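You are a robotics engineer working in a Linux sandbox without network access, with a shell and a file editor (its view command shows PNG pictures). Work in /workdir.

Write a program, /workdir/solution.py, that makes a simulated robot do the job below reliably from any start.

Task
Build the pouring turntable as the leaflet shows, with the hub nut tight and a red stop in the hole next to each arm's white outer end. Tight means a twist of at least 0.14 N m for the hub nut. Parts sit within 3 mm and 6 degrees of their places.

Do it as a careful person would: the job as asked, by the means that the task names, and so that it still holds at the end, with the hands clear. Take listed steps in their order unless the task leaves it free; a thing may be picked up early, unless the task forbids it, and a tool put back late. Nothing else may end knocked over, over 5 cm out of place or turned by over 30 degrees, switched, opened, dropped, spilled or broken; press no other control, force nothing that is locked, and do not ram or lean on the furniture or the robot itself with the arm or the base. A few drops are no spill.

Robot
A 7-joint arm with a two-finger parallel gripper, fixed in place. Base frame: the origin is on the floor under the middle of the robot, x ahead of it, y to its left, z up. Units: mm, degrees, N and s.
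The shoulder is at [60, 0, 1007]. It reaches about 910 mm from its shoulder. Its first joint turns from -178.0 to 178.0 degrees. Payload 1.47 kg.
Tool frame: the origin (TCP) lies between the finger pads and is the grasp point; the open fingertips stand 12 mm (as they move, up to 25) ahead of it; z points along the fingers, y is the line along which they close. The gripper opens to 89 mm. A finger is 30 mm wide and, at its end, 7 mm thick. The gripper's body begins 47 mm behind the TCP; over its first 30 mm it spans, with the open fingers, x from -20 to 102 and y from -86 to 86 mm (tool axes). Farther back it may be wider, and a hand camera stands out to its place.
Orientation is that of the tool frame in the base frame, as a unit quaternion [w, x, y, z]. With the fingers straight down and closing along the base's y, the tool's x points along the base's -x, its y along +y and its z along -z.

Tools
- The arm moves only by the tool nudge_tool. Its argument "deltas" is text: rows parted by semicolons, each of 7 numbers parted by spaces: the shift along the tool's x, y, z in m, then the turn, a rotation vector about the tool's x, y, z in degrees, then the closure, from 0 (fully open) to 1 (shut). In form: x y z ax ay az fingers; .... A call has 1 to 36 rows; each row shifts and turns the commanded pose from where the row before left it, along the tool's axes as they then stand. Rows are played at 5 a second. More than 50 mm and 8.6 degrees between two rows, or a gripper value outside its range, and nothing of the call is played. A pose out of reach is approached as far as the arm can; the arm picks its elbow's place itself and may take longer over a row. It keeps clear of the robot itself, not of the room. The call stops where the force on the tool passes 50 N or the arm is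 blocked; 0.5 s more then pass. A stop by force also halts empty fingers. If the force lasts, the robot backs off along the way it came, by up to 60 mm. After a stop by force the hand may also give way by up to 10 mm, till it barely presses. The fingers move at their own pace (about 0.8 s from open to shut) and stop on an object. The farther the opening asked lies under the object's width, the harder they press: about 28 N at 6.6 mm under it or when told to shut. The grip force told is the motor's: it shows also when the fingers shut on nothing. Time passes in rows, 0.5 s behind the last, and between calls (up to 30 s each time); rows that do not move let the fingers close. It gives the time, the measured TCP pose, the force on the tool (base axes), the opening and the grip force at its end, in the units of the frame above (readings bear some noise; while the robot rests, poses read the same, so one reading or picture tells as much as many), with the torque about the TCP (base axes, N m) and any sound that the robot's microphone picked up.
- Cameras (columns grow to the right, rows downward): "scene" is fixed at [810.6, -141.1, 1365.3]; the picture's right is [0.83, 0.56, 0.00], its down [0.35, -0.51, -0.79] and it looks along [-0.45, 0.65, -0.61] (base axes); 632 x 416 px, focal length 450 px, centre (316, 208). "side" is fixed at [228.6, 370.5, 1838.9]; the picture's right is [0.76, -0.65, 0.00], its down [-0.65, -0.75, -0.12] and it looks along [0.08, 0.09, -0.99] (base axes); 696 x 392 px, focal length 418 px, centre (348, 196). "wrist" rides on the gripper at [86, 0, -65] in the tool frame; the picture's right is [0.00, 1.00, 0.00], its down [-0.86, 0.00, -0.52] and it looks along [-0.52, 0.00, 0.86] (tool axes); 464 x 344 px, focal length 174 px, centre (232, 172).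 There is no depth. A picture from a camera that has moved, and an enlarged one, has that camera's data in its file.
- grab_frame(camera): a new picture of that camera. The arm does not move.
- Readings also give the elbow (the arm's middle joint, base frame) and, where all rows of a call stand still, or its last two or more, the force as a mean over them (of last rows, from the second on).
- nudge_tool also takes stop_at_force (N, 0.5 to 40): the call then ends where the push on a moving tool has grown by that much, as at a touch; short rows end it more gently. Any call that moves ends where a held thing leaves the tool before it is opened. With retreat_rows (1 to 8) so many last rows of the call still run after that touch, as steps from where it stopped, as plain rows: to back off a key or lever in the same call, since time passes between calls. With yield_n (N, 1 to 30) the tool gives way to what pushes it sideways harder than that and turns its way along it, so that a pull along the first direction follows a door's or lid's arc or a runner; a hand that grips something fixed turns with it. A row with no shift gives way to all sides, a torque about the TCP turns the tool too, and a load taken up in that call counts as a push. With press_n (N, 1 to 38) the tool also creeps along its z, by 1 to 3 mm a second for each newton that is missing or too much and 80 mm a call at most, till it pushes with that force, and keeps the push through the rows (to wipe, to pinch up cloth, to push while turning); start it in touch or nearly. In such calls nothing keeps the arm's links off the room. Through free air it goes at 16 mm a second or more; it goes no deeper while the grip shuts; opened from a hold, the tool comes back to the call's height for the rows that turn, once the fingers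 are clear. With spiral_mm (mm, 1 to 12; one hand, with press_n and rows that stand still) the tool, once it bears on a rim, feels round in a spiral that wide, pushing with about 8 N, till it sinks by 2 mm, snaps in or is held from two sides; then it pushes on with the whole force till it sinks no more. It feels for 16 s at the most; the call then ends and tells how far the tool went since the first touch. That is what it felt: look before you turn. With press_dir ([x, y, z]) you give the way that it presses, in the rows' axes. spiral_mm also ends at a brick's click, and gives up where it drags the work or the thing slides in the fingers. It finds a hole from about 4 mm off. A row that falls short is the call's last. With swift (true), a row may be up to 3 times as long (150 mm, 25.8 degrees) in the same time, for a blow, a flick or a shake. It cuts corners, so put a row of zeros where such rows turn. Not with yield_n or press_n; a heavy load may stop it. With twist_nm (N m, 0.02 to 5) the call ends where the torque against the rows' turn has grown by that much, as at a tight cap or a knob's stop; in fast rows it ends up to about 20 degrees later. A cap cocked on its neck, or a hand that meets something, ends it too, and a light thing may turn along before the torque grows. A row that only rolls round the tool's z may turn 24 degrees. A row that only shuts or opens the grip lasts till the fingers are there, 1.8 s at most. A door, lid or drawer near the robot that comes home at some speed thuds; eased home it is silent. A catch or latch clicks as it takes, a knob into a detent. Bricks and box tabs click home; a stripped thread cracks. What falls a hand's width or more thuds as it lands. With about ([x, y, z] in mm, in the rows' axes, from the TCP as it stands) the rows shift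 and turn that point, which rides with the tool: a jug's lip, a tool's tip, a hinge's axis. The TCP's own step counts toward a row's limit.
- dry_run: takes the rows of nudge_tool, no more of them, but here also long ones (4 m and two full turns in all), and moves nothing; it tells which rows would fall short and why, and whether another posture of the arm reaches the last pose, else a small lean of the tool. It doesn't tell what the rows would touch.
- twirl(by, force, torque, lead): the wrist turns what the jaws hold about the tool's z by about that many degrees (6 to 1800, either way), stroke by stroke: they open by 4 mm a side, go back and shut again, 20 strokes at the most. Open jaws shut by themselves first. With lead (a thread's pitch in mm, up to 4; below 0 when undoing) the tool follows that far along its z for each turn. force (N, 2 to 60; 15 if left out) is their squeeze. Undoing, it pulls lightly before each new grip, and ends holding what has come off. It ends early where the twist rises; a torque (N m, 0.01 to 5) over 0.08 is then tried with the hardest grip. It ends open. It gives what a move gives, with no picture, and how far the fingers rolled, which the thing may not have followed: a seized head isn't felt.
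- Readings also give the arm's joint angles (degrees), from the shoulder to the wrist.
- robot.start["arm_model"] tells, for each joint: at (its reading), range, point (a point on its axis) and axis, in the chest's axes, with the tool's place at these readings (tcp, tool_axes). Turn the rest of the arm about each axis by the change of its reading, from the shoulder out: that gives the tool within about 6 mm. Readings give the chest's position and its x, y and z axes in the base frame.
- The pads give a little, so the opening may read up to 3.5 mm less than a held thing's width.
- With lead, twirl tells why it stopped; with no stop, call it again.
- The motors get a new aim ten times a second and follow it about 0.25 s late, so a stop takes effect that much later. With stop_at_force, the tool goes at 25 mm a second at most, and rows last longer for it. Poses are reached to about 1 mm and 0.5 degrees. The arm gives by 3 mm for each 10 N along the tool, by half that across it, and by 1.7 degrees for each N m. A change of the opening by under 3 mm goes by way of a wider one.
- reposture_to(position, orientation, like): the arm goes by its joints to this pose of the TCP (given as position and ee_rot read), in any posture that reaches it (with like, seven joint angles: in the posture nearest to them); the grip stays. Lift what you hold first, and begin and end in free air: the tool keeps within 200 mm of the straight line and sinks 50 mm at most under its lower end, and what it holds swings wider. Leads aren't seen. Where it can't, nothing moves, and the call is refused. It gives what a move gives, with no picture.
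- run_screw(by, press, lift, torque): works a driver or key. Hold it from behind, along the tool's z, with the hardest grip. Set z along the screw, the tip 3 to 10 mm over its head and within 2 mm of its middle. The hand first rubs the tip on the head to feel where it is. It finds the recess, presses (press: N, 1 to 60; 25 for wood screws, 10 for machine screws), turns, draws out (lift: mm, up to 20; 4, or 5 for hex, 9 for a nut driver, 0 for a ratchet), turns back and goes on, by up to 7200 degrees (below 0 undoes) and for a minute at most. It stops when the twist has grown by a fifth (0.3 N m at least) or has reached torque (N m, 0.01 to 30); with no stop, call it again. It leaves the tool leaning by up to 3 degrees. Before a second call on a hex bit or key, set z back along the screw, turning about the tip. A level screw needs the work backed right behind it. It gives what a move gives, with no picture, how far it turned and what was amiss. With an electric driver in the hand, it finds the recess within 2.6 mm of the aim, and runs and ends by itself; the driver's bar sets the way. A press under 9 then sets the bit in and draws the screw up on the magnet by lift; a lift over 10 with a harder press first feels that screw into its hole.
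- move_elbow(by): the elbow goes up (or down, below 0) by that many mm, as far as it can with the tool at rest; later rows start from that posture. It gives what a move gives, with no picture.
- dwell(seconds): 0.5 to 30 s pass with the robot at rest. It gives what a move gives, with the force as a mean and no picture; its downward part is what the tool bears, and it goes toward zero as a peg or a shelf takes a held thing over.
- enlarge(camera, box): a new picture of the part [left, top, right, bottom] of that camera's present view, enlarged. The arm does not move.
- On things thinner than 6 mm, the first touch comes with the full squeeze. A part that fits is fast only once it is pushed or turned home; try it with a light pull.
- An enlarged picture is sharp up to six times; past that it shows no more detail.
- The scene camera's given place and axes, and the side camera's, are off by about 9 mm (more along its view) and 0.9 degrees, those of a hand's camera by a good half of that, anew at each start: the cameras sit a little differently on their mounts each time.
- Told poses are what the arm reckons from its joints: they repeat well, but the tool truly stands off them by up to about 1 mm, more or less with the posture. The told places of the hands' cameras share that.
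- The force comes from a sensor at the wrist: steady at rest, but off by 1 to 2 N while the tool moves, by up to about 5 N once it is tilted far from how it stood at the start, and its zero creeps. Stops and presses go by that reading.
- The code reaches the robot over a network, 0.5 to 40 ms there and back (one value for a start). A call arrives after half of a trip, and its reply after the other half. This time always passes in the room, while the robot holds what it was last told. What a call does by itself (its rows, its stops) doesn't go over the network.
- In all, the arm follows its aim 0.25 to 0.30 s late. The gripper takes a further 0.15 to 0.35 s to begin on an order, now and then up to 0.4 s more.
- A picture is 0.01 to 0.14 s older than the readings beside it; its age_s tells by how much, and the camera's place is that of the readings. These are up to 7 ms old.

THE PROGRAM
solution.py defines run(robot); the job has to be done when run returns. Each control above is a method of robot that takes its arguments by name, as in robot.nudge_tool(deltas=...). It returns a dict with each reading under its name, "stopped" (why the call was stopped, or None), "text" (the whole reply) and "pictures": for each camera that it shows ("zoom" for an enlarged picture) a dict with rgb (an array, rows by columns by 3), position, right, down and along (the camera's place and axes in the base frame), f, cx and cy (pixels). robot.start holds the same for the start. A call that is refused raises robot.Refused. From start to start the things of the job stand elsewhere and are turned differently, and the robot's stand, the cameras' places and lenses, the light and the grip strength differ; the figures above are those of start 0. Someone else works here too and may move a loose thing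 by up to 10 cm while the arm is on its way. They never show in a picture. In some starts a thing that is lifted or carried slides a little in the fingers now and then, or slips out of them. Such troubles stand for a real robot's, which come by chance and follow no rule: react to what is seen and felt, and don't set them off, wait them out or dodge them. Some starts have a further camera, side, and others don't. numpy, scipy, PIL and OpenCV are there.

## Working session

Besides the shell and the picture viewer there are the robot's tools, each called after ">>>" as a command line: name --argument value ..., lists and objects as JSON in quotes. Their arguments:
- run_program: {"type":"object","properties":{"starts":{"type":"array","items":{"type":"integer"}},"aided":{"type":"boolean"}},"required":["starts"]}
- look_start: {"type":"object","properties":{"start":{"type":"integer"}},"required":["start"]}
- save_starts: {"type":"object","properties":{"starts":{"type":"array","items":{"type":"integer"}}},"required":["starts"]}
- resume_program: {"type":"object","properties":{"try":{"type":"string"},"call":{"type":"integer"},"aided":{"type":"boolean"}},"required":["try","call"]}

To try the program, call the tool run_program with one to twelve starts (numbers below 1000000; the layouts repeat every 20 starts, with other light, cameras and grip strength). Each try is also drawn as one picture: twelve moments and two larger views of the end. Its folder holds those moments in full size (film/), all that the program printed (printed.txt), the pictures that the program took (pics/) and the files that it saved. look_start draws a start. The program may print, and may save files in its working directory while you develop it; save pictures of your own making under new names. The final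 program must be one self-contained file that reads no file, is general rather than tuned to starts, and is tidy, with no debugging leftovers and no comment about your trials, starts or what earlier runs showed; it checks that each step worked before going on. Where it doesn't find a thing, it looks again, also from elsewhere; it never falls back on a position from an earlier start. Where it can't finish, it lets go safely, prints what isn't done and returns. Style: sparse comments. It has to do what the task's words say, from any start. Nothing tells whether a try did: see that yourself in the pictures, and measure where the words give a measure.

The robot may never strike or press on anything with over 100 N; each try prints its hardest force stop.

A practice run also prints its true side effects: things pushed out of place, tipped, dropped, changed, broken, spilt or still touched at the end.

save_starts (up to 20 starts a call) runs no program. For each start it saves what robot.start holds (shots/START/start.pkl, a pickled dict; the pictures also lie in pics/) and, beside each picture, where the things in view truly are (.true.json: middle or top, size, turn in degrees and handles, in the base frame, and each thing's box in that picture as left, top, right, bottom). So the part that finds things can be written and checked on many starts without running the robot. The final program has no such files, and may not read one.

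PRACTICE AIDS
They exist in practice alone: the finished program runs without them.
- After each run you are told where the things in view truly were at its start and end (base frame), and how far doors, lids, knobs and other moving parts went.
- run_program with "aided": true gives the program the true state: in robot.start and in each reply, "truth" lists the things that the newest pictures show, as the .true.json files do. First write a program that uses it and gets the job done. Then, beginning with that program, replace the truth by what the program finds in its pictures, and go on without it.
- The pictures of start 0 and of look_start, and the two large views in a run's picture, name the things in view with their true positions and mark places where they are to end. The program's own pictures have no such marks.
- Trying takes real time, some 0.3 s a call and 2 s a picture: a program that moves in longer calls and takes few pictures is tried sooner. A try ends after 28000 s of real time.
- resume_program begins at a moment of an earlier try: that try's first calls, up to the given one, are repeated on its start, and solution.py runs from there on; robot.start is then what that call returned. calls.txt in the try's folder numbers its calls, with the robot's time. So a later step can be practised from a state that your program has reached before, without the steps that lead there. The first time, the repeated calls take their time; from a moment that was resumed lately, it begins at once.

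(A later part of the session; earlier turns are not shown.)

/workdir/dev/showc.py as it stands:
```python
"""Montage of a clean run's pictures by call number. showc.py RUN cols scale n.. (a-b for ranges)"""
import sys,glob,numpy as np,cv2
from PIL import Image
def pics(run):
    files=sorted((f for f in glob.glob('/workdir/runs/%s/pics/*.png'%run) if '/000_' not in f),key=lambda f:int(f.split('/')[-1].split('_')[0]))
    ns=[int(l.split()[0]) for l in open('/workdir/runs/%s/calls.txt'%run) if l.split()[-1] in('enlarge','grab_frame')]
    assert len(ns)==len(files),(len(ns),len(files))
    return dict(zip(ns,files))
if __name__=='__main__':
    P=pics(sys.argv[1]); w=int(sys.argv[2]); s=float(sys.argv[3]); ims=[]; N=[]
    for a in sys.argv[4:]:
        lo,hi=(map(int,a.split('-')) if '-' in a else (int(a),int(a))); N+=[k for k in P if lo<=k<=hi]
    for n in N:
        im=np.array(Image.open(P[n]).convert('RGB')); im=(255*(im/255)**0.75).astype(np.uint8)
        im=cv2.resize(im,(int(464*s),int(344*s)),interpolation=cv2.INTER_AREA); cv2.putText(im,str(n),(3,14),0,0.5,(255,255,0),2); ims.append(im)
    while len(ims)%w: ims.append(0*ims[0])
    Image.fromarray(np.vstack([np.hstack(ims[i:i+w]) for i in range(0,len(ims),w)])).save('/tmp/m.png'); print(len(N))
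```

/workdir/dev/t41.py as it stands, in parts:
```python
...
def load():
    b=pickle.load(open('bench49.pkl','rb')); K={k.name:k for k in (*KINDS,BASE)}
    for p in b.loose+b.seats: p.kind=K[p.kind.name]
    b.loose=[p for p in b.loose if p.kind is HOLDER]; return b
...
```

```bash
cd /workdir; sed -n 1435,1782p solution.py
```

```text
        raise Trouble("the base is not in view")

    def survey(self):
        board = self.bench.board
        self.arm.set_opening(MAX_OPENING)
        R = board.R @ tool_turn(90, 20)
        self.go(pulled_in(Pose(board(np.array([0, -70, 450])) - R @ CAMERA.p, R)))
        self.bench.scan([self.camera.take(board(np.array([u, v, 0])), 140) for u in (-350, 0, 350) for v in (50, -130)])

    def inspect(self, point, half=100.0, aside=110):
        """Renews what is known round a point, from above and from one side."""
        point = np.array([*point[:2], self.bench.board.p[2]])
        self.arm.set_opening(MAX_OPENING)
        yaw, views = bearing(point), []
        side = aside * level(yaw + np.copysign(90, wrap(bearing(self.bench.plate.p) - yaw)))
        for shift in (side, 0 * side):
            self.go(over(point + shift, yaw, 245))
            views.append(self.camera.take(point + 10 * Z, half + 15))
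        self.bench.scan(views[1:], views[:1], point, half)

    def tries(self, part):
        return sum(norm(part.middle - place) < 12 for place in self.tried)

    def search(self, kind):
        """The loose parts of a kind; if none looks promising, the bench is looked over, at last from near by."""
        def lacking():
            return bench.wants(kind) and all(self.tries(part) > 2 for part in bench.known(kind))

        bench = self.bench
        if lacking():
            self.survey()
        if kind is STOP and not bench.known(kind):
            self.turn_platter(45)
        for u, v in ((0, -130), (0, 60), (230, -150), (430, -150), (430, 60), (220, 60),
                     (-220, 60), (-430, 60), (-430, -150), (-230, -150)):
            if lacking():
                self.inspect(bench.board(np.array([u, v, 0])), 125)
        if not bench.known(kind):
            raise Trouble("no loose %s was found" % kind.name)
        return bench.known(kind)

    def track(self, root, views, reach, front=()):
        """The pictured pose of the cage or the platter, which may have turned by up to reach."""
        arms = [seat.offset for seat in self.bench.fitted if seat.kind is BEAM]
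        kind = Deck(arms) if root.kind is PLATTER else CAGE
        guesses = root.pose, best_turn(kind, root.pose, views, np.arange(-reach, reach + 1))
        pose, share = max((fit(kind, guess, views, TRACKING, front=front) for guess in guesses), key=lambda f: f[1])
        if share < 0.35:
            raise Trouble("the %s is not where it was" % kind.name)
        self.bench.follow(root, pose)
        return pose

    def find_again(self):
        """Finds the turntable, in case it has been shifted."""
        bench = self.bench
        top = bench.platter if bench.platter.filled else bench.base
        self.arm.set_opening(MAX_OPENING)
        self.go(over(top.pose.p, bearing(top.pose.p), 300))
        view = self.camera.take(top.pose.p, 210)
        guesses = (top.pose + [x, y, 0] for x, y in product(range(-105, 106, 15), repeat=2))
        pose, share = max((fit(top.kind, guess, [view], (10, 10, 0.1, 0.02, 0.02, 0.02), spans=(10, 5, 2))
                           for guess in guesses), key=lambda f: f[1])
        if share > (0.4 if top is bench.platter else 0.6) and norm(pose.p - top.pose.p) > 3:
            bench.base.offset += (pose.p - top.pose.p) * [1, 1, 0]

    # ------------------------------------------------------------ taking a part

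    def choose(self, seats):
        """A part and a seat that it can be brought to; the farthest seats go first."""
        parts = sorted(self.search(seats[0].kind), key=lambda part: self.tries(part) - part.share)
        seats = sorted(seats, key=lambda seat: -norm((seat.pose.p - SHOULDER)[:2]))
        best = (np.inf, parts[0], seats[0])
        for seat in seats:
            for part in parts:
                if best[0] > 1.2 and self.tries(part) == self.tries(parts[0]):
                    best = min(best, (plan_grasp(self.bench, part, seat.goal)[0], part, seat), key=lambda b: b[0])
            if best[0] < np.inf:
                break
        return best[1:]

    def look_at(self, part):
        """The part, or what has to come off it first, freshly measured from near by."""
        self.tried.append(part.middle)
        self.inspect(part.middle, max(100, part.kind.radius + 40), 110 if self.tries(part) % 2 else -110)
        near = [p for p in self.bench.known(part.kind) if norm((p.middle - part.middle)[:2]) < 25]
        if not near:
            raise Trouble("the %s is no longer there" % part.kind.name)
        return self.bench.topmost(min(near, key=lambda p: norm(p.middle - part.middle)))

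    def take(self, part, goal, axial=False):
        """Grips a part so that it can be brought to goal, and lifts it if it is free; False if no grasp will do."""
        arm, kind = self.arm, part.kind
        _, grasp, opening = plan_grasp(self.bench, part, goal, axial)
        if grasp is None:
            return False
        arm.set_opening(opening)
        self.go(part.pose @ grasp @ Pose(-BACK * Z))
        view = self.camera.take(part.middle, kind.radius + 14)
        slack = np.array(kind.slack) * [0.4, 0.4, 0.05, 0.1, 0.1, 0.5]
        pose, share = fit(kind, part.pose, [view], slack, front=self.bench.overhead(part.middle))
        if unseen(self.bench, part, part.pose @ grasp):
            pose = part.pose
        elif share < 0.42 or norm(pose(kind.middle) - part.middle) > 5:
            raise Trouble("the %s has moved" % kind.name)
        tool = view.command(pose @ grasp)
        arm.move(tool @ Pose(-0.75 * BACK * Z))
        arm.move(tool, step=4, stop_at_force=5)
        if not alike(arm.tool, tool, 3, 3):
            arm.move(tool @ Pose(-BACK * Z))
            self.bench.wanted_gap += 1
            raise Trouble("the fingers met something by the %s" % kind.name)
        arm.grip(0)
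        self.bench.loose = self.bench.others(part)
        if kind is BALL:
            grasp = turned_about(kind.middle, tool_turn(0) @ grasp.R.T) @ grasp
        self.held, self.grasp, self.bench.wanted_gap = part, grasp, 1.0
        if not self.holds():
            self.let_go(-tool.axis)
            raise Trouble("the grip missed the %s" % kind.name)
        if self.bench.threaded(part):
            return True
        shift = self.bench.way_out(part, tool)
        clear = arm.tool + shift + 3 * Z
        if arm.play(line(arm.tool, arm.tool + 3 * Z) + line(arm.tool + 3 * Z, clear, 8) * int(shift.any())
                    + line(clear, clear + 22 * Z, 8)):
            raise Trouble("the %s did not come up" % kind.name)
        return True

    def holds(self):
        return self.held is not None and -5 < self.arm.opening - self.held.kind.width < 2.5

    def let_go(self, away=Z):
        self.arm.grip(self.held.kind.width + RELEASE)
        self.held = None
        self.arm.move(self.arm.tool + BACK * away, step=10, rest=2)

    def park(self):
        """Sets the held part down, if need be where it lay."""
        part, bench = self.held, self.bench
        goals = (best_seating(bench, part.kind, self.grasp, pose) for pose in bench.parkings(part))
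        tool = next(filter(None, goals), part.pose) @ self.grasp
        self.go(tool + 25 * Z)
        self.arm.move(tool + 8 * Z, step=8)
        self.arm.move(tool + -8 * Z, step=1.5, rest=0, stop_at_force=2.5)
        self.let_go(-tool.axis)
        self.inspect(tool.p, max(100, part.kind.radius + 40))

    # ------------------------------------------------------------ fitting it

    def in_hand(self):
        """Renews the grasp from a picture of the held part, and gives that picture."""
        kind, grasp = self.held.kind, self.grasp
        centre = (kind.body.min(0) + kind.body.max(0)) / 2
        view = self.camera.take((self.arm.tool @ grasp.inv)(centre), kind.radius + 14)
        slack = (4, 0.4, 4, 1, 8, 1) if kind is not BALL else (4, 0.4, 4, 0.01, 0.01, 0.01)
        pose, share = max((fit(kind, view.tool @ grasp.inv, [view], slack, view.tool.R, spans)
                           for spans in ((2, 1, 0.5, 0.3), (8, 5, 3, 2, 1, 0.5, 0.3))), key=lambda f: f[1])
        if share < 0.8 * kind.least_share or not self.holds():
            raise Trouble("the %s has slipped in the fingers" % kind.name)
        shift, sight = pose(kind.middle) - (view.tool @ grasp.inv)(kind.middle), unit(pose(kind.middle) - view.pose.p)
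        if kind.round and norm(shift) < kind.doubt_range:
            # One picture tells the distance of a small part only roughly, and a poor fit not at all.
            pose += -np.clip(1.9 - 2 * share, kind.doubt, 1) * dot(shift, sight) * sight
        self.grasp = pose.inv @ view.tool
        return view

    def line_up(self, seat):
        """Holds the part over its seat; gives the tool's pose that seats it."""
        arm, kind = self.arm, seat.kind
        for _ in range(4):
            goal = best_seating(self.bench, kind, self.grasp, seat.goal)
            if goal is None:
                break
            hover = goal @ self.grasp + (kind.entry + 14) * Z
            if alike(hover, arm.tool, 20, 12):
                arm.move(hover, step=8, rest=2)
            else:
                self.go(hover)
            goal, view = seat.parent.pose.inv @ goal, self.in_hand()
            parent = self.find_parent(seat, [Part(kind, view.tool @ self.grasp.inv)])
            tool = view.command(parent @ goal @ self.grasp)
            if kind is NUT and (between(tool.axis, -Z) > 3 or norm(self.grasp.p[:2]) > 2.5):
                break
            if alike(tool + (arm.tool.p - tool.p) * Z, arm.tool, 4, 3):
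                return tool
        raise Trouble("the %s cannot be seated as it is held" % kind.name)

    def find_parent(self, seat, front):
        """The pose of the part that bears a seat, from a new picture; the platter hides the base."""
        kind, near = seat.parent.kind, seat.parent.pose
        if seat.kind is PLATTER:
            return near
        view = self.camera.take(seat.pose.p, 45 if kind is BEAM else 110)
        if kind in (CAGE, PLATTER):
            return self.track(seat.root, [view], 20, front)
        pose, share = self.find_arm(near, view, front) if kind is BEAM else fit(kind, near, [view], TRACKING)
        if share < 0.5:
            raise Trouble("the %s is not where it was" % kind.name)
        return pose

    def find_arm(self, near, view, front):
        """The fit of an arm on the platter, which may have turned a little."""
        bench = self.bench
        fits = (fit(BEAM, bench.spin(turn) @ near, [view], TRACKING, front=front) for turn in range(-12, 13))
        pose, share = max(fits, key=lambda f: f[1] - 0.03 * min(norm(f[0].p - near.p), 4))
        tipped, more = fit(BEAM, pose, [view], (2, 2, 2, 6, 6, 3), front=front)
        if more > share + 0.08 and between(tipped.axis, Z) > 4:
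            raise Trouble("an arm has tipped")
        turn = heading(pose.p - bench.plate.p) - heading(near.p - bench.plate.p)
        if share > 0.5 and abs(wrap(turn)) > 1.5:
            bench.follow(bench.platter, bench.spin(turn) @ bench.platter.pose)
        return pose, share

    def lower(self, kind, tool):
        """Feels the part down into its seat, and tells whether it got there."""
        arm = self.arm
        arm.move(tool + (kind.entry + 4) * Z, step=8, rest=1)
        arm.move(tool + -kind.sink * Z, step=2.5, rest=0, stop_at_force=kind.touch)
        if kind is NUT:
            arm.play([], rest=3, press_n=10, press_dir=(-tool.R[2]).tolist(), spiral_mm=3)
        off = arm.tool.p - tool.p
        return self.holds() and off[2] < (2 if kind is NUT else 3.5) and norm(off[:2]) < 4.5

    def tips(self, arm):
        """Whether the held stop has missed its hole and tips the arm, which takes hardly any force."""
        view = self.camera.take(arm.pose(15 * X), 60)
        front = [Part(STOP, view.tool @ self.grasp.inv)]
        guesses = (arm.pose @ turned_about(12 * X, rot(tilt * Y)) for tilt in (6, 12, 18))
        fits = [fit(BEAM, guess, [view], (2, 2, 2, 4, 4, 3), front=front) for guess in guesses]
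        fits.append(fit(BEAM, arm.pose, [view], TRACKING, front=front))
        flat = max(share for pose, share in fits if between(pose.axis, Z) < 4)
        return any(share > flat + 0.25 and between(pose.axis, Z) > 8 for pose, share in fits)

    def insert(self, seat):
        for attempt, shift in enumerate(1.5 * np.array([0 * Z, 0 * Z, Y, -Y, X, -X])):
            down = self.lower(seat.kind, self.line_up(seat) + seat.pose.R @ shift)
            if down and not (seat.kind is STOP and attempt < 2 and self.tips(seat.parent)):
                return
            self.arm.move(self.arm.tool + 12 * Z, step=4)
            if not self.holds():
                raise Trouble("the %s has slipped out" % seat.kind.name)
        raise Trouble("the %s does not go into its seat" % seat.kind.name)

    def leave_in(self, seat):
        """Lets go of a seated part, the nut once it is tight, and sees that it stays."""
        if seat is seat.root:
            self.bench.follow(seat, self.arm.tool @ self.grasp.inv)
        if seat.kind is NUT:
            self.tighten()
        self.let_go()
        seat.filled = True
        view = self.camera.take(seat.middle, max(seat.kind.radius + 14, 60))
        if not self.sits(seat, self.track(seat.root, [view], 8), [view]):
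            self.audit()

    def tighten(self):
        """Runs the nut down till it is tight; one that binds early or never is taken off again."""
        rolled = 0
        for _ in range(6):
            reply = self.arm.read(self.robot.twirl(by=1800, force=15, torque=TIGHT, lead=PITCH))
            rolled += reply["fingers rolled"]
            if "torque" in (reply["stopped"] or ""):
                if rolled > THREAD_TURN:
                    return
                break
        for _ in range(3):
            if not self.holds():
                reply = self.arm.read(self.robot.twirl(by=-1800, force=15, torque=2 * TIGHT, lead=-PITCH))
        raise Trouble("the hub nut does not run down tight")

    def turn_platter(self, angle):
        """Turns the platter by one of its arms, to uncover what stands beneath them."""
        arm, bench, self.unsure = self.arm, self.bench, True
        self.look_over()
        holds = Pose.stack([seat.pose @ Pose([-18, 0, 5], tool_turn(turn)) @ Pose(-fingertip(30) * Z)
                            for seat in bench.fitted if seat.kind is BEAM for turn in (0, 180)])
        paths = [bench.spin(turn) @ holds for turn in np.linspace(0, angle, 12)]
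        k = sum(pose_cost(path) for path in paths).argmin()
        arm.set_opening(31)
        self.go(holds[k] + BACK * Z)
        arm.move(holds[k], step=4, stop_at_force=5)
        if alike(arm.tool, holds[k], 3, 3):
            arm.play([path[k] for path in paths[1:]], rest=3, stop_at_force=10)
        arm.move(arm.tool + BACK * Z, step=10)
        bench.follow(bench.platter, bench.spin(angle) @ bench.platter.pose)
        self.audit()
        self.unsure = False

    def shove(self, part):
        run = plan_shove(self.bench, part)
        if len(run) > 2:
            self.arm.set_opening(0)
            self.go(run[0] @ Pose(-BACK * Z))
            self.arm.move(run[0], step=4, stop_at_force=5)
            if alike(self.arm.tool, run[0], 3, 3):
                self.arm.move(run[-1], step=4, stop_at_force=6)
            self.arm.move(self.arm.tool @ Pose(-BACK * Z), step=10)
            self.inspect(part.middle, 150)

    def drag(self, tool, way):
        """Draws an arm off the board's edge, by the little of it that stands above the board."""
        arm = self.arm
        arm.set_opening(40)
        self.go(tool + BACK * Z)
        arm.move(tool + 8 * Z, step=8)
        arm.move(tool + -3 * Z, step=1.5, rest=0, stop_at_force=2.5)
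        arm.move(arm.tool + Z)
        arm.grip(0)
        arm.move(arm.tool + way, step=1.5, stop_at_force=8)
        arm.grip(BEAM.width + RELEASE)
        arm.move(arm.tool + BACK * Z, step=10)

    def settle(self, seat):
        """Presses an arm that has tipped flat again, between its pins."""
        point, yaw = seat.pose(np.array([-24, 0, 14])), heading(seat.pose.R[:, 0])
        tools = Pose.stack([Pose(point, tool_turn(yaw + turn, tilt)) for turn in (0, 180) for tilt in (0, 10, 20)])
        tool = tools[pose_cost(tools).argmin()] @ Pose(-fingertip(0) * Z)
        self.arm.set_opening(0)
        self.go(tool + BACK * Z)
        self.arm.move(tool + -3 * Z, step=2.5, stop_at_force=8)
        self.arm.move(tool + BACK * Z)

    # ------------------------------------------------------------ checking the work

    def sits(self, seat, root, views):
        """Whether the pictures, in which the cage or the platter has the pose root, show a part in its seat."""
        kind, near = seat.kind, root @ seat.root.pose.inv @ seat.pose
        if seat is seat.root or kind is NUT and not seat.filled:
            return seat is seat.root
        if kind is BALL:
            return BALL.in_ring(near.p, views)
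        pose, share = fit(kind, near, views, (2, 2, 2, 4, 4, 3))
        off, tilt = pose(kind.middle) - near(kind.middle), between(pose.axis, Z)
        upright = tilt < (12 if kind is STOP else 3.5)
        return bool(share > kind.least_share and max(norm(off[:2]), abs(off[2])) < 3 and upright)

    def look_over(self):
        """The seats of the turntable whose parts are seen from two sides; the platter hides the cage."""
        bench, views = self.bench, []
        root = bench.platter if bench.platter.filled else bench.cage
        self.arm.set_opening(MAX_OPENING)
        for turn in (90, -90):
            self.go(look_pose(root.middle, bearing(root.middle) + turn, -10, 235))
            views.append(self.camera.take(root.middle, 120 if root is bench.platter else 75))
        pose = self.track(root, views, 44 if root is bench.platter else 29)
        return [seat for seat in bench.seats if (self.sits(seat, pose, views) if seat.root is root else seat.filled)]

    def audit(self):
```

```bash
cd /workdir; cat > dev/surv.py <<'E'
import sys,glob,itertools
for d in sorted(glob.glob('/workdir/runs/03[56]_start*')):
    L=[l.split() for l in open(d+'/calls.txt')]
    out=[]
    for k,g in itertools.groupby(L,key=lambda l:l[-1] in('enlarge','grab_frame')):
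        g=list(g)
        if k and len(g)>=5: out.append((int(g[0][0]),float(g[0][1])))
    tw=[l[0] for l in L if l[-1]=='twirl']
    print(d.split('/')[-1],len(L),out,tw)
E
python dev/surv.py
```

```text
035_start120 422 [(16, 24.6)] ['212', '213', '214']
035_start121 414 [(15, 24.4)] ['230', '231', '232']
035_start122 381 [(16, 25.0)] ['201', '202', '203']
035_start123 408 [(15, 24.0)] ['230', '231', '232']
035_start124 411 [(16, 24.7)] ['230', '231', '232']
035_start125 379 [(15, 23.5)] ['202', '203', '204']
035_start126 421 [(15, 24.1), (208, 334.3)] ['245', '246', '247']
035_start127 438 [(16, 25.3)] ['237', '238', '239']
035_start128 427 [(16, 25.9)] ['229', '230', '231']
035_start129 426 [(15, 24.8), (367, 749.3)] ['222', '223', '224']
035_start130 386 [(16, 25.4)] ['205', '206', '207']
035_start131 425 [(15, 23.6)] ['203', '204', '205']
036_start132 394 [(15, 25.3)] ['205', '206', '207']
036_start133 416 [(16, 27.1)] ['235', '236', '237']
036_start134 409 [(17, 27.2)] ['232', '233', '234']
036_start135 424 [(50, 83.1)] ['240', '241', '242']
036_start136 387 [(16, 25.2)] ['207', '208', '209']
036_start137 397 [(16, 25.3), (150, 231.0)] ['221', '222', '223']
036_start138 458 [(15, 25.0), (33, 53.9), (233, 387.1)] ['271', '272', '273']
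036_start139 404 [(17, 26.8), (374, 755.0)] ['210', '211', '212']
```

```bash
cd /workdir; python dev/showc.py 035_start126 5 0.6 185-216; cp /tmp/m.png /tmp/a.png; python dev/showc.py 035_start129 5 0.6 348-376; cp /tmp/m.png /tmp/b.png; python dev/showc.py 036_start135 6 0.5 1-58; cp /tmp/m.png /tmp/c.png; python dev/showc.py 036_start137 5 0.6 130-160; cp /tmp/m.png /tmp/d.png
```

```text
12
13
15
15
```

View /tmp/a.png

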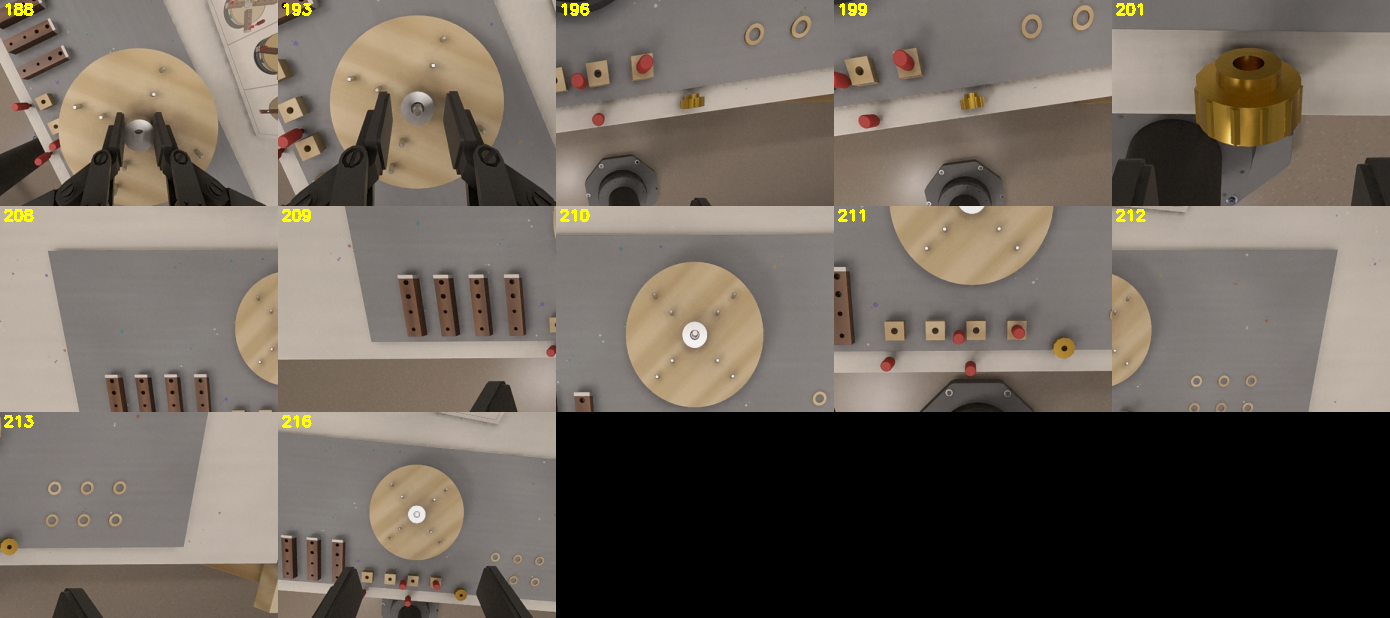

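View /tmp/b.png

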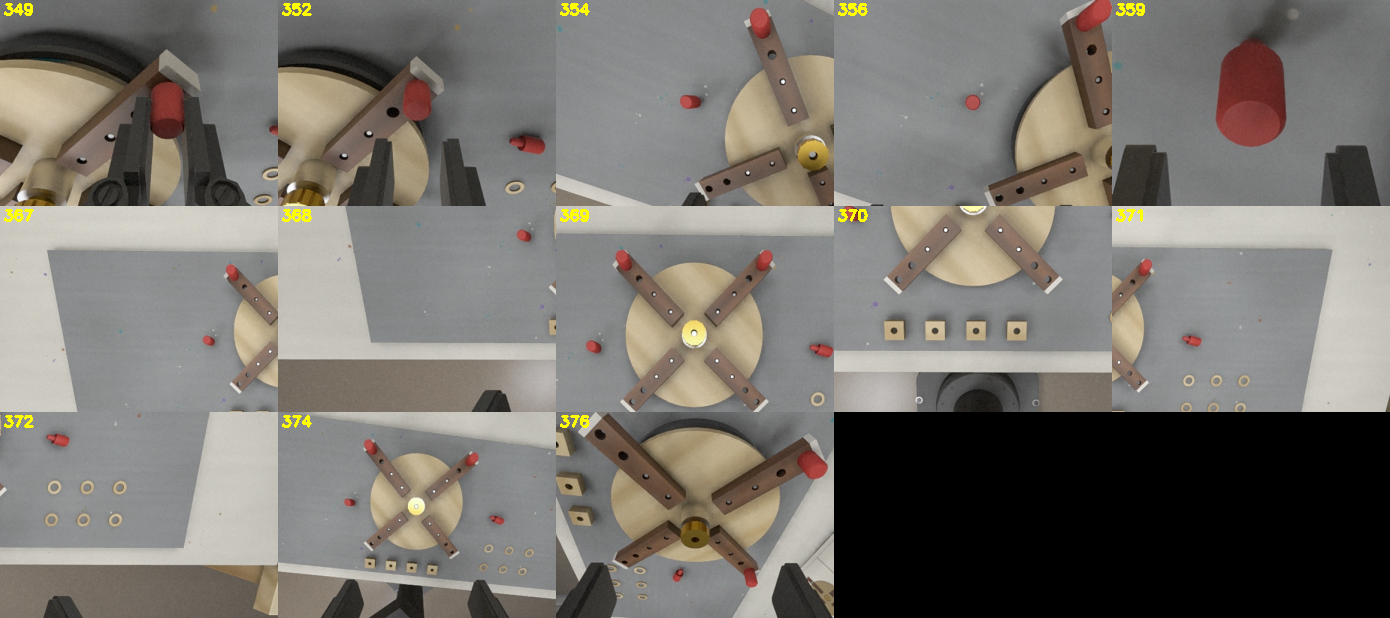

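View /tmp/c.png

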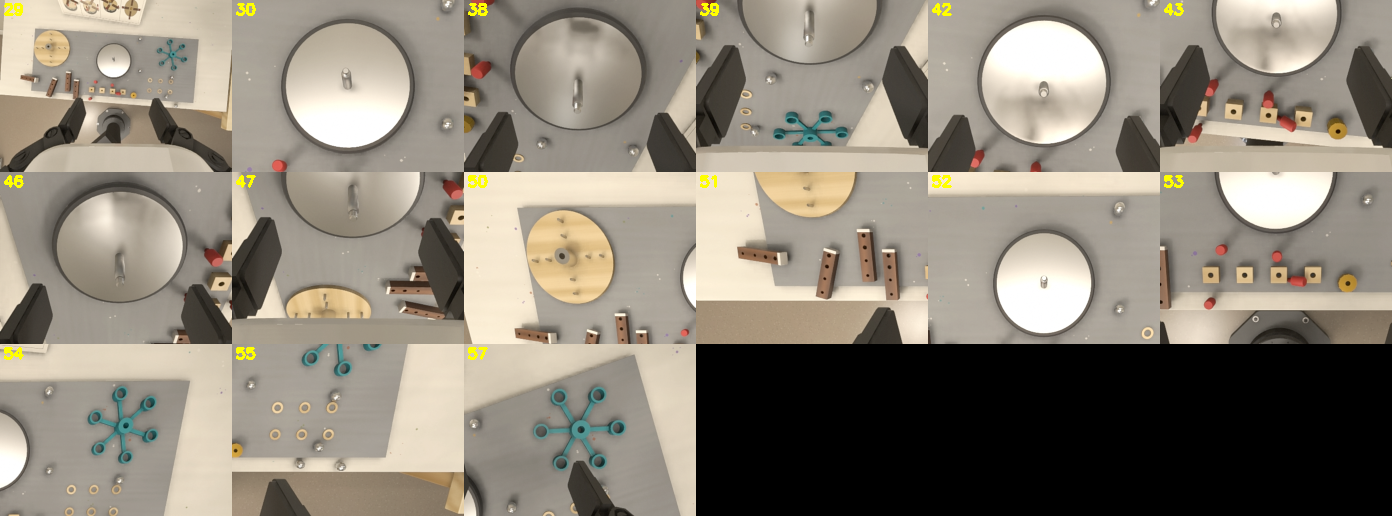

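View /tmp/d.png

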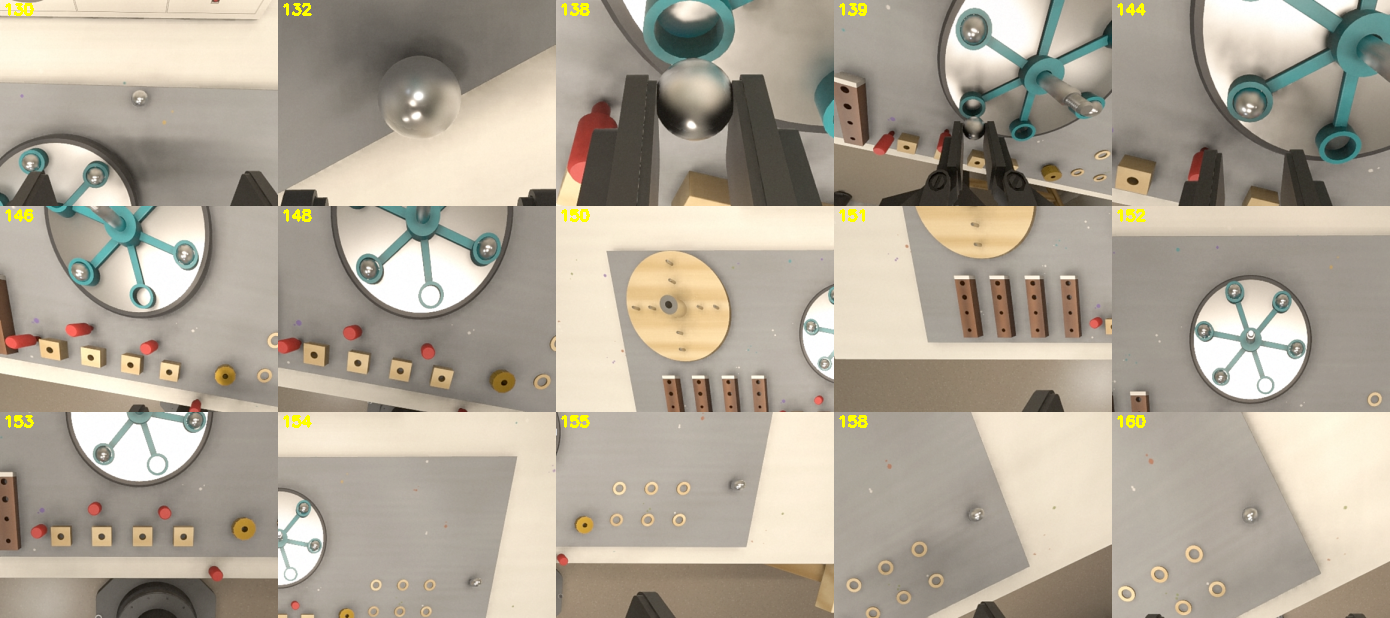

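```bash
cd /workdir; python dev/showc.py 036_start138 6 0.5 15-48; cp /tmp/m.png /tmp/a.png; python dev/showc.py 036_start138 5 0.6 208-246; cp /tmp/m.png /tmp/b.png; python dev/showc.py 036_start139 5 0.6 352-390; cp /tmp/m.png /tmp/c.png; sed -n 199,210p runs/035_start126/calls.txt; echo; sed -n 357,368p runs/035_start129/calls.txt; echo; sed -n 1,32p runs/036_start135/calls.txt; sed -n 191,291p solution.py
```

```text
18
14
16
199 314.4 s enlarge
200 322.9 s nudge_tool
201 322.9 s enlarge
202 323.9 s nudge_tool
203 326.3 s nudge_tool
204 327.9 s nudge_tool
205 329.2 s nudge_tool
206 331.3 s nudge_tool
207 334.3 s nudge_tool
208 334.3 s enlarge
209 334.3 s enlarge
210 334.3 s enlarge

357 735.9 s move_elbow
358 737.9 s nudge_tool
359 737.9 s enlarge
360 738.9 s nudge_tool
361 741.2 s nudge_tool
362 742.8 s nudge_tool
363 744.2 s nudge_tool
364 745.4 s nudge_tool
365 748.1 s nudge_tool
366 749.3 s nudge_tool
367 749.3 s enlarge
368 749.3 s enlarge

1 1.7 s move_elbow
2 2.6 s nudge_tool
3 5.2 s nudge_tool
4 6.0 s move_elbow
5 8.5 s nudge_tool
6 9.4 s move_elbow
7 11.9 s nudge_tool
8 12.8 s move_elbow
9 15.3 s nudge_tool
10 16.1 s move_elbow
11 18.7 s nudge_tool
12 19.5 s move_elbow
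13 22.0 s nudge_tool
14 22.9 s move_elbow
15 25.4 s nudge_tool
16 26.2 s move_elbow
17 28.8 s nudge_tool
18 29.6 s move_elbow
19 32.1 s nudge_tool
20 33.0 s move_elbow
21 35.5 s nudge_tool
22 36.4 s move_elbow
23 38.9 s nudge_tool
24 39.7 s move_elbow
25 42.3 s nudge_tool
26 43.1 s move_elbow
27 48.3 s nudge_tool
28 49.4 s nudge_tool
29 49.4 s grab_frame
30 50.0 s enlarge
31 51.2 s move_elbow
32 52.2 s nudge_tool
class Arm:
    """Moves the tool; every move is reckoned from the measured pose."""

    def __init__(self, robot):
        self.robot, self.closure = robot, 0.0
        self.read(robot.start)

    def read(self, reply):
        w, x, y, z = reply["ee_rot"]
        self.tool = Pose(reply["position"], Rotation.from_quat([x, y, z, w]).as_matrix())
        self.force = np.array(reply["contact_force"], float)
        self.opening, self.joints = reply["opening"], np.array(reply["joint angles"], float)
        return reply

    def play(self, poses, rest=0, **options):
        """Plays one row for each pose and tells why that was cut short, if it was."""
        poses = [self.tool, *poses]
        poses += poses[-1:] * rest
        steps = [a.inv @ b for a, b in zip(poses, poses[1:])]
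        rows = [" ".join("%.6f" % v for v in (*step.p / 1000, *rotvec(step.R), self.closure)) for step in steps]
        for k in range(0, len(rows), 36):
            reply = self.read(self.robot.nudge_tool(deltas=";".join(rows[k:k + 36]), **options))
            if reply["stopped"] or SHORT in reply["text"]:
                return reply["stopped"] or SHORT
        return None

    def move(self, goal, step=45.0, rest=1, **options):
        return self.play(line(self.tool, goal, step), rest, **options)

    def sweep(self, goal, bend, step):
        """Rows along a bent line to goal that turn the hand the way its last joint allows."""
        def parts(pose):
            yaw = heading((swing(pose.axis, -Z) @ pose.R)[:, 0])
            return rotvec(tool_turn(yaw).T @ pose.R), wrap(yaw - bearing(pose.p))

        start = self.tool
        (lean0, yaw0), (lean1, yaw1) = parts(start), parts(goal)
        yaw0 = wrap(yaw0 + self.joints[6]) - self.joints[6]
        twist = posture(goal)[3]
        yaw1 = wrap(yaw1 + twist) - twist

        def pose_at(t):
            p = start.p + (goal.p - start.p) * t
            return Pose(p, tool_turn(bearing(p) + yaw0 + (yaw1 - yaw0) * t) @ rot(lean0 + (lean1 - lean0) * t))

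        turn = np.hypot(bearing(goal.p) - bearing(start.p) + yaw1 - yaw0, norm(lean1 - lean0))
        n = int(max(norm(goal.p - start.p) / step, turn / 7)) + 1
        way = [start, *(pulled_in(bend(pose_at(t))) for t in np.linspace(0, 1, n + 1)), goal]
        return [pose for a, b in zip(way, way[1:]) if not alike(a, b, 0.01, 0.01) for pose in line(a, b, step + 9)]

    def motion(self, joints):
        """How the tool is moved by taking the joints from their first readings to these."""
        model, motion = self.robot.start["arm_model"], Pose(0 * Z)
        points = np.add(model["point"], self.robot.start["chest position"])
        for point, axis, turn in zip(points, np.array(model["axis"]), joints - model["at"]):
            motion = motion @ turned_about(point, rot(turn * axis))
        return motion

    def unwind(self):
        """Rises, and leads the joints back to an easy posture."""
        self.move(pulled_in(raised(self.tool, SHOULDER[2] - 40)))
        easy = np.array([bearing(self.tool.p), -15, 0, 120, 0, 45, 0])
        for _ in range(12):
            turns = easy - self.joints
            turns[4:] *= abs(turns[1:4:2]).max() < 40
            if abs(turns[4:]).max() < 15 and abs(turns).max() < 40:
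                break
            turns = turns.clip(-45, 45)
            first = self.motion(self.joints).inv @ self.tool
            way = [self.motion(self.joints + turns * t) @ first for t in np.linspace(0, 1, 10)]
            self.play([pose for a, b in zip(way, way[1:]) for pose in line(a, b)], rest=1)
            self.read(self.robot.move_elbow(by=200))

    def keep_posture(self):
        """Brings the elbow back up and the wrist back round; astray, they cost the arm its reach."""
        if abs(self.joints[2]) > 15:
            self.read(self.robot.move_elbow(by=200))
        if abs(self.joints[[0, 2, 4]]).max() > 125 or self.joints[5] < 0:
            self.unwind()

    def travel(self, goal, bend, step):
        """Goes to goal on the way that bend makes of the straight one."""
        for _ in range(3):
            self.keep_posture()
            stopped = self.play(self.sweep(goal, bend, step), rest=2)
            if not stopped and not alike(self.tool, goal, 2.5, 1.2):
                stopped = self.move(goal, rest=2)
            if stopped != SHORT:
                break
        return stopped

    def set_opening(self, opening):
        self.closure = float(np.clip(1 - opening / MAX_OPENING, 0, 1))

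    def grip(self, opening):
        self.set_opening(opening)
        self.play([], rest=2)


# ---------------------------------------------------------------- pictures
```

View /tmp/a.png

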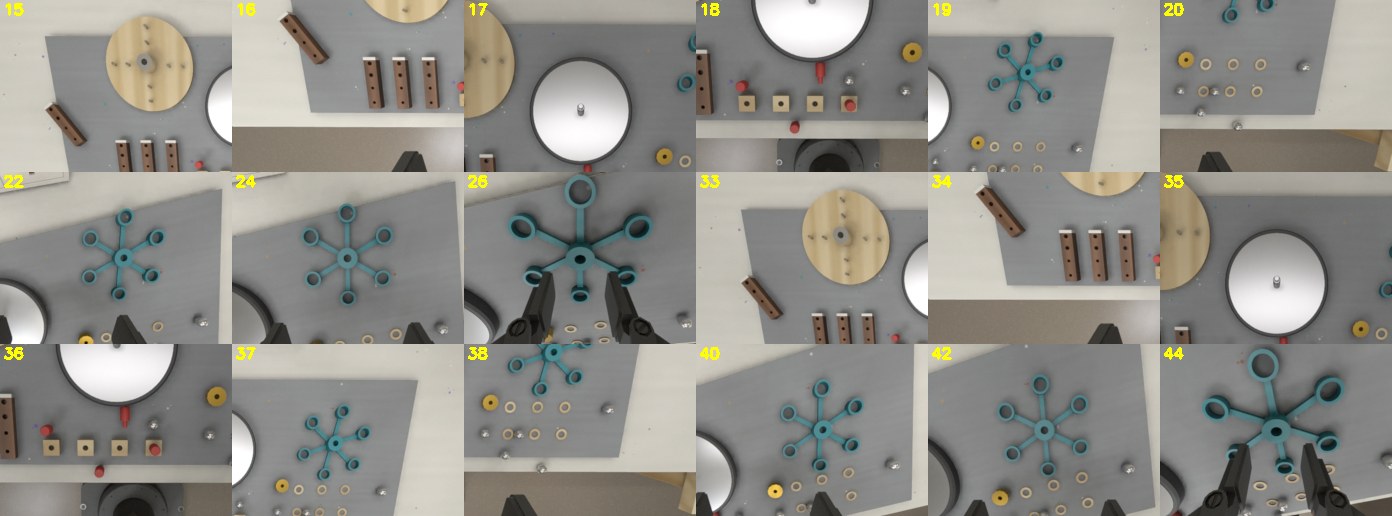

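View /tmp/b.png

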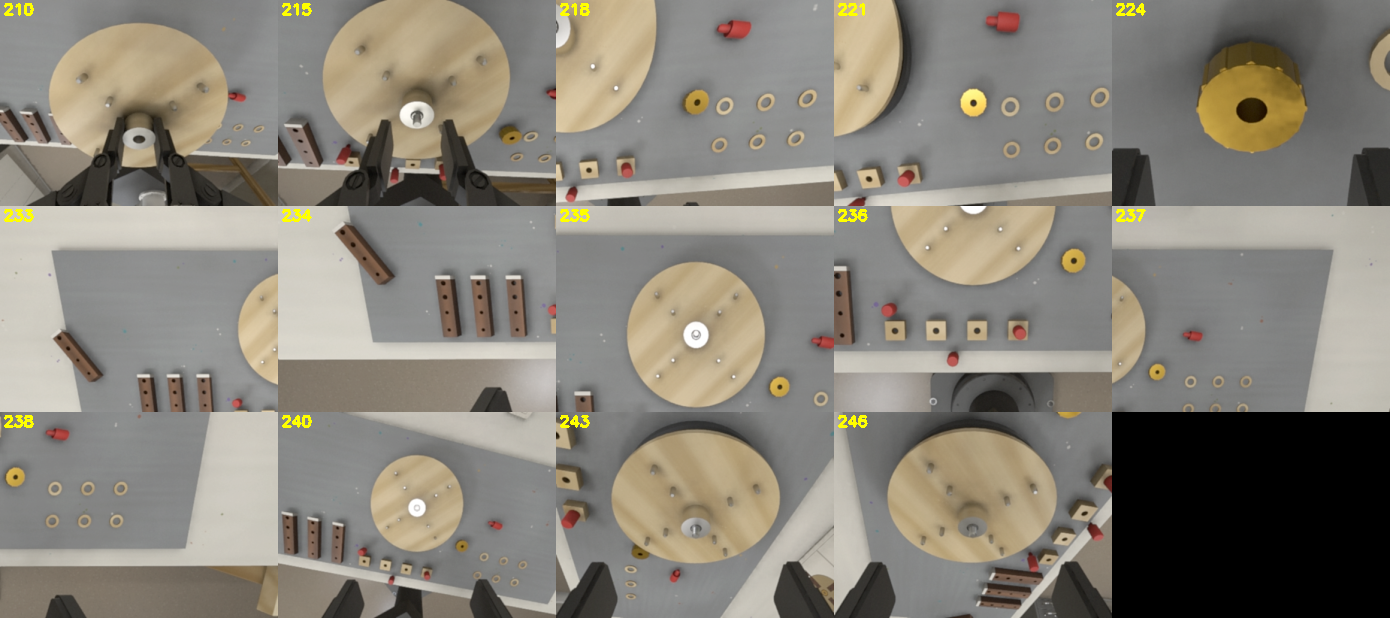

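View /tmp/c.png

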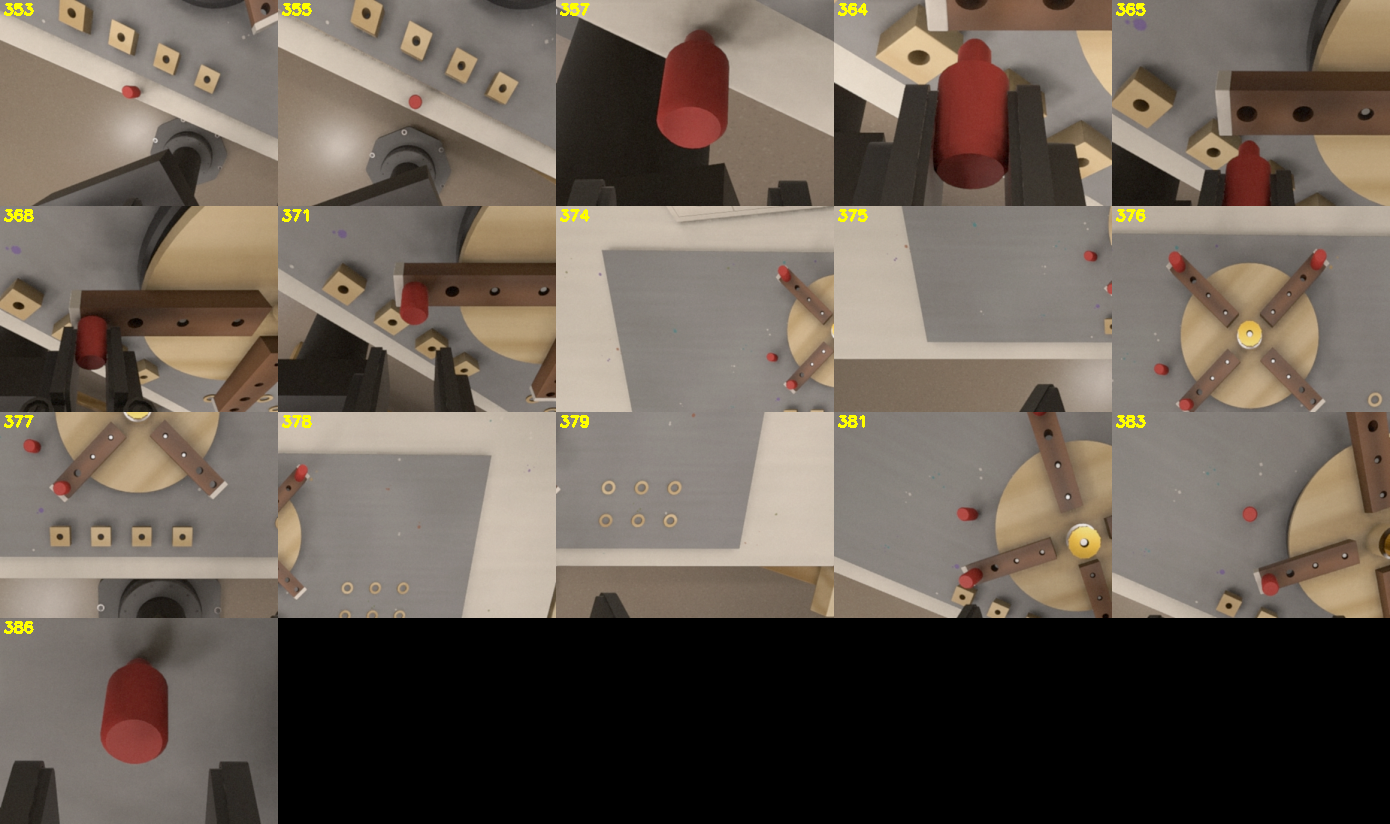

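```bash
cd /workdir; for d in runs/0[23]*_start*; do n=$(grep -n -m1 "grab_frame\|enlarge" $d/calls.txt | cut -d: -f1); if [ "${n:-0}" -gt 6 ]; then echo $d $n; fi; done; ls shots | tr '\n' ' '; cat runs/036_start135/pics/000_wrist.json; ls runs/036_start135/film
```

```text
runs/036_start135 29
0 1 10 11 12 13 14 15 16 17 18 19 2 3 4 5 6 7 8 9 {"position": [375.6, -8.9, 1092.7], "right": [0.0006, 1.0, -0.002], "down": [0.8557, 0.0005, 0.5174], "along": [0.5174, -0.002, -0.8557], "f": 173.6, "cx": 232.0, "cy": 172.0, "age_s": 0.093}00_0s.png
01_25s.png
02_55s.png
03_99s.png
04_130s.png
05_167s.png
06_208s.png
07_262s.png
08_337s.png
09_565s.png
10_700s.png
11_830s.png
```

>>> save_starts --starts '[135]'

```text
shots/135: start.pkl, pics/000_scene.true.json, pics/000_wrist.true.json, pics/000_side.true.json
```

View /workdir/runs/036_start135/film.png

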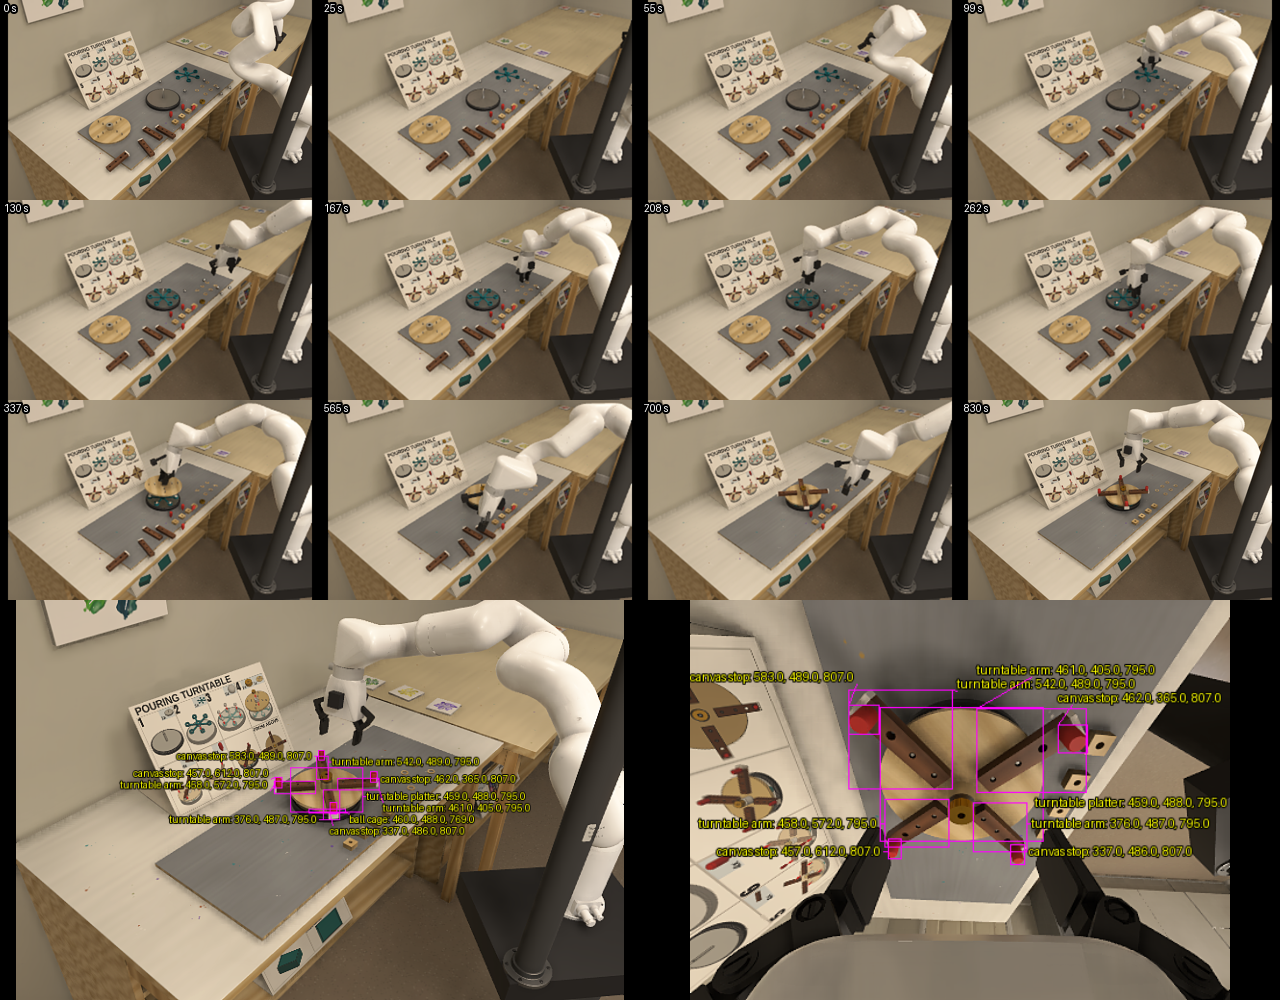

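```bash
cd /workdir; python - <<'E'
import pickle,glob
for f in sorted(glob.glob('shots/*/start.pkl'),key=lambda f:int(f.split('/')[1])):
    s=pickle.load(open(f,'rb')); print(f.split('/')[1],s['joint angles'],s['position'],s['elbow'])
E
for d in runs/0*_start*; do n=$(grep -n -m1 "grab_frame\|enlarge" $d/calls.txt | cut -d: -f1); echo ${n:-0}; done | sort -n | uniq -c; sed -n 28,52p runs/036_start135/calls.txt
```

```text
0 [55.4, -34.7, -27.7, 141.9, -16.2, 70.5, -142.3] [355.0, 122.0, 982.5] [7.0, -120.2, 1273.9]
1 [88.2, -17.6, 1.3, 116.5, 0.4, 81.2, -90.7] [61.5, 387.6, 1079.2] [58.0, -38.9, 1302.0]
2 [88.2, -18.9, 1.4, 116.3, 0.3, 82.7, -90.5] [61.1, 379.8, 1087.2] [57.1, -44.9, 1301.0]
3 [31.8, 1.5, 4.6, 108.5, -0.1, 70.0, -143.7] [450.1, 286.9, 1007.2] [109.0, 35.2, 1299.1]
4 [61.4, -5.7, 0.8, 109.9, 0.1, 75.9, -117.9] [269.9, 398.0, 1048.5] [70.1, 20.0, 1303.9]
5 [86.6, -6.9, 1.4, 105.6, 0.2, 81.4, -92.2] [74.5, 442.5, 1082.3] [60.0, 17.0, 1303.9]
6 [85.6, -40.2, -65.0, 123.9, -36.6, 78.4, -144.5] [466.2, 33.5, 990.9] [94.2, -175.1, 1245.0]
7 [61.0, -11.5, 1.1, 112.2, 0.3, 79.4, -118.0] [254.9, 371.9, 1070.5] [56.1, -6.1, 1305.0]
8 [85.5, -19.3, 1.0, 119.7, 0.3, 79.7, -93.6] [81.8, 378.6, 1068.6] [54.8, -46.9, 1301.1]
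9 [49.2, 2.9, 1.1, 95.6, -0.1, 81.5, -129.8] [375.8, 379.2, 1076.1] [103.1, 52.3, 1297.0]
10 [54.4, -5.3, 0.5, 114.3, 0.0, 71.0, -125.3] [319.0, 368.7, 1018.9] [74.2, 21.2, 1304.0]
11 [32.2, -5.2, 0.0, 108.2, 0.0, 77.1, -147.8] [442.8, 241.4, 1056.1] [81.8, 14.0, 1304.0]
12 [64.0, -0.9, 1.8, 113.8, 0.0, 67.1, -114.3] [252.4, 428.3, 992.2] [79.2, 43.9, 1301.1]
13 [91.8, -36.3, -66.3, 120.3, -33.9, 78.4, -142.1] [474.5, 71.3, 1002.8] [112.9, -155.0, 1254.9]
14 [94.2, -39.7, -64.4, 125.0, -36.2, 77.6, -134.9] [451.8, 101.8, 987.3] [119.8, -166.0, 1247.0]
15 [74.3, -24.1, 0.2, 133.5, 0.0, 70.7, -105.5] [154.1, 340.2, 1008.7] [40.1, -68.8, 1296.1]
16 [70.0, -15.8, -40.9, 125.5, -11.1, 67.1, -145.3] [432.3, 176.1, 989.1] [78.0, -51.0, 1300.0]
17 [86.9, -38.8, -61.7, 115.9, -33.6, 85.9, -145.6] [469.8, 35.6, 1043.5] [96.9, -166.1, 1250.8]
18 [34.9, 1.8, 4.4, 108.2, -0.3, 70.1, -140.6] [436.4, 307.3, 1007.2] [108.0, 39.1, 1298.0]
19 [43.1, -0.8, 0.4, 99.5, 0.0, 81.4, -136.5] [403.9, 326.6, 1078.3] [95.0, 33.1, 1301.1]
135 [83.4, 61.0, -119.3, 117.5, 50.5, 98.9, 135.0] [463.1, -8.9, 1026.8] [132.9, 236.9, 1170.9]
      1 1
    163 2
     44 3
      1 9
      1 29
28 49.4 s nudge_tool
29 49.4 s grab_frame
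30 50.0 s enlarge
31 51.2 s move_elbow
32 52.2 s nudge_tool
33 55.1 s nudge_tool
34 56.7 s move_elbow
35 59.2 s nudge_tool
36 60.1 s move_elbow
37 65.0 s nudge_tool
38 65.1 s enlarge
39 65.1 s enlarge
40 66.1 s move_elbow
41 70.0 s nudge_tool
42 70.0 s enlarge
43 70.1 s enlarge
44 71.1 s move_elbow
45 75.3 s nudge_tool
46 75.3 s enlarge
47 75.3 s enlarge
48 79.4 s move_elbow
49 83.1 s nudge_tool
50 83.1 s enlarge
51 83.2 s enlarge
52 83.2 s enlarge
```

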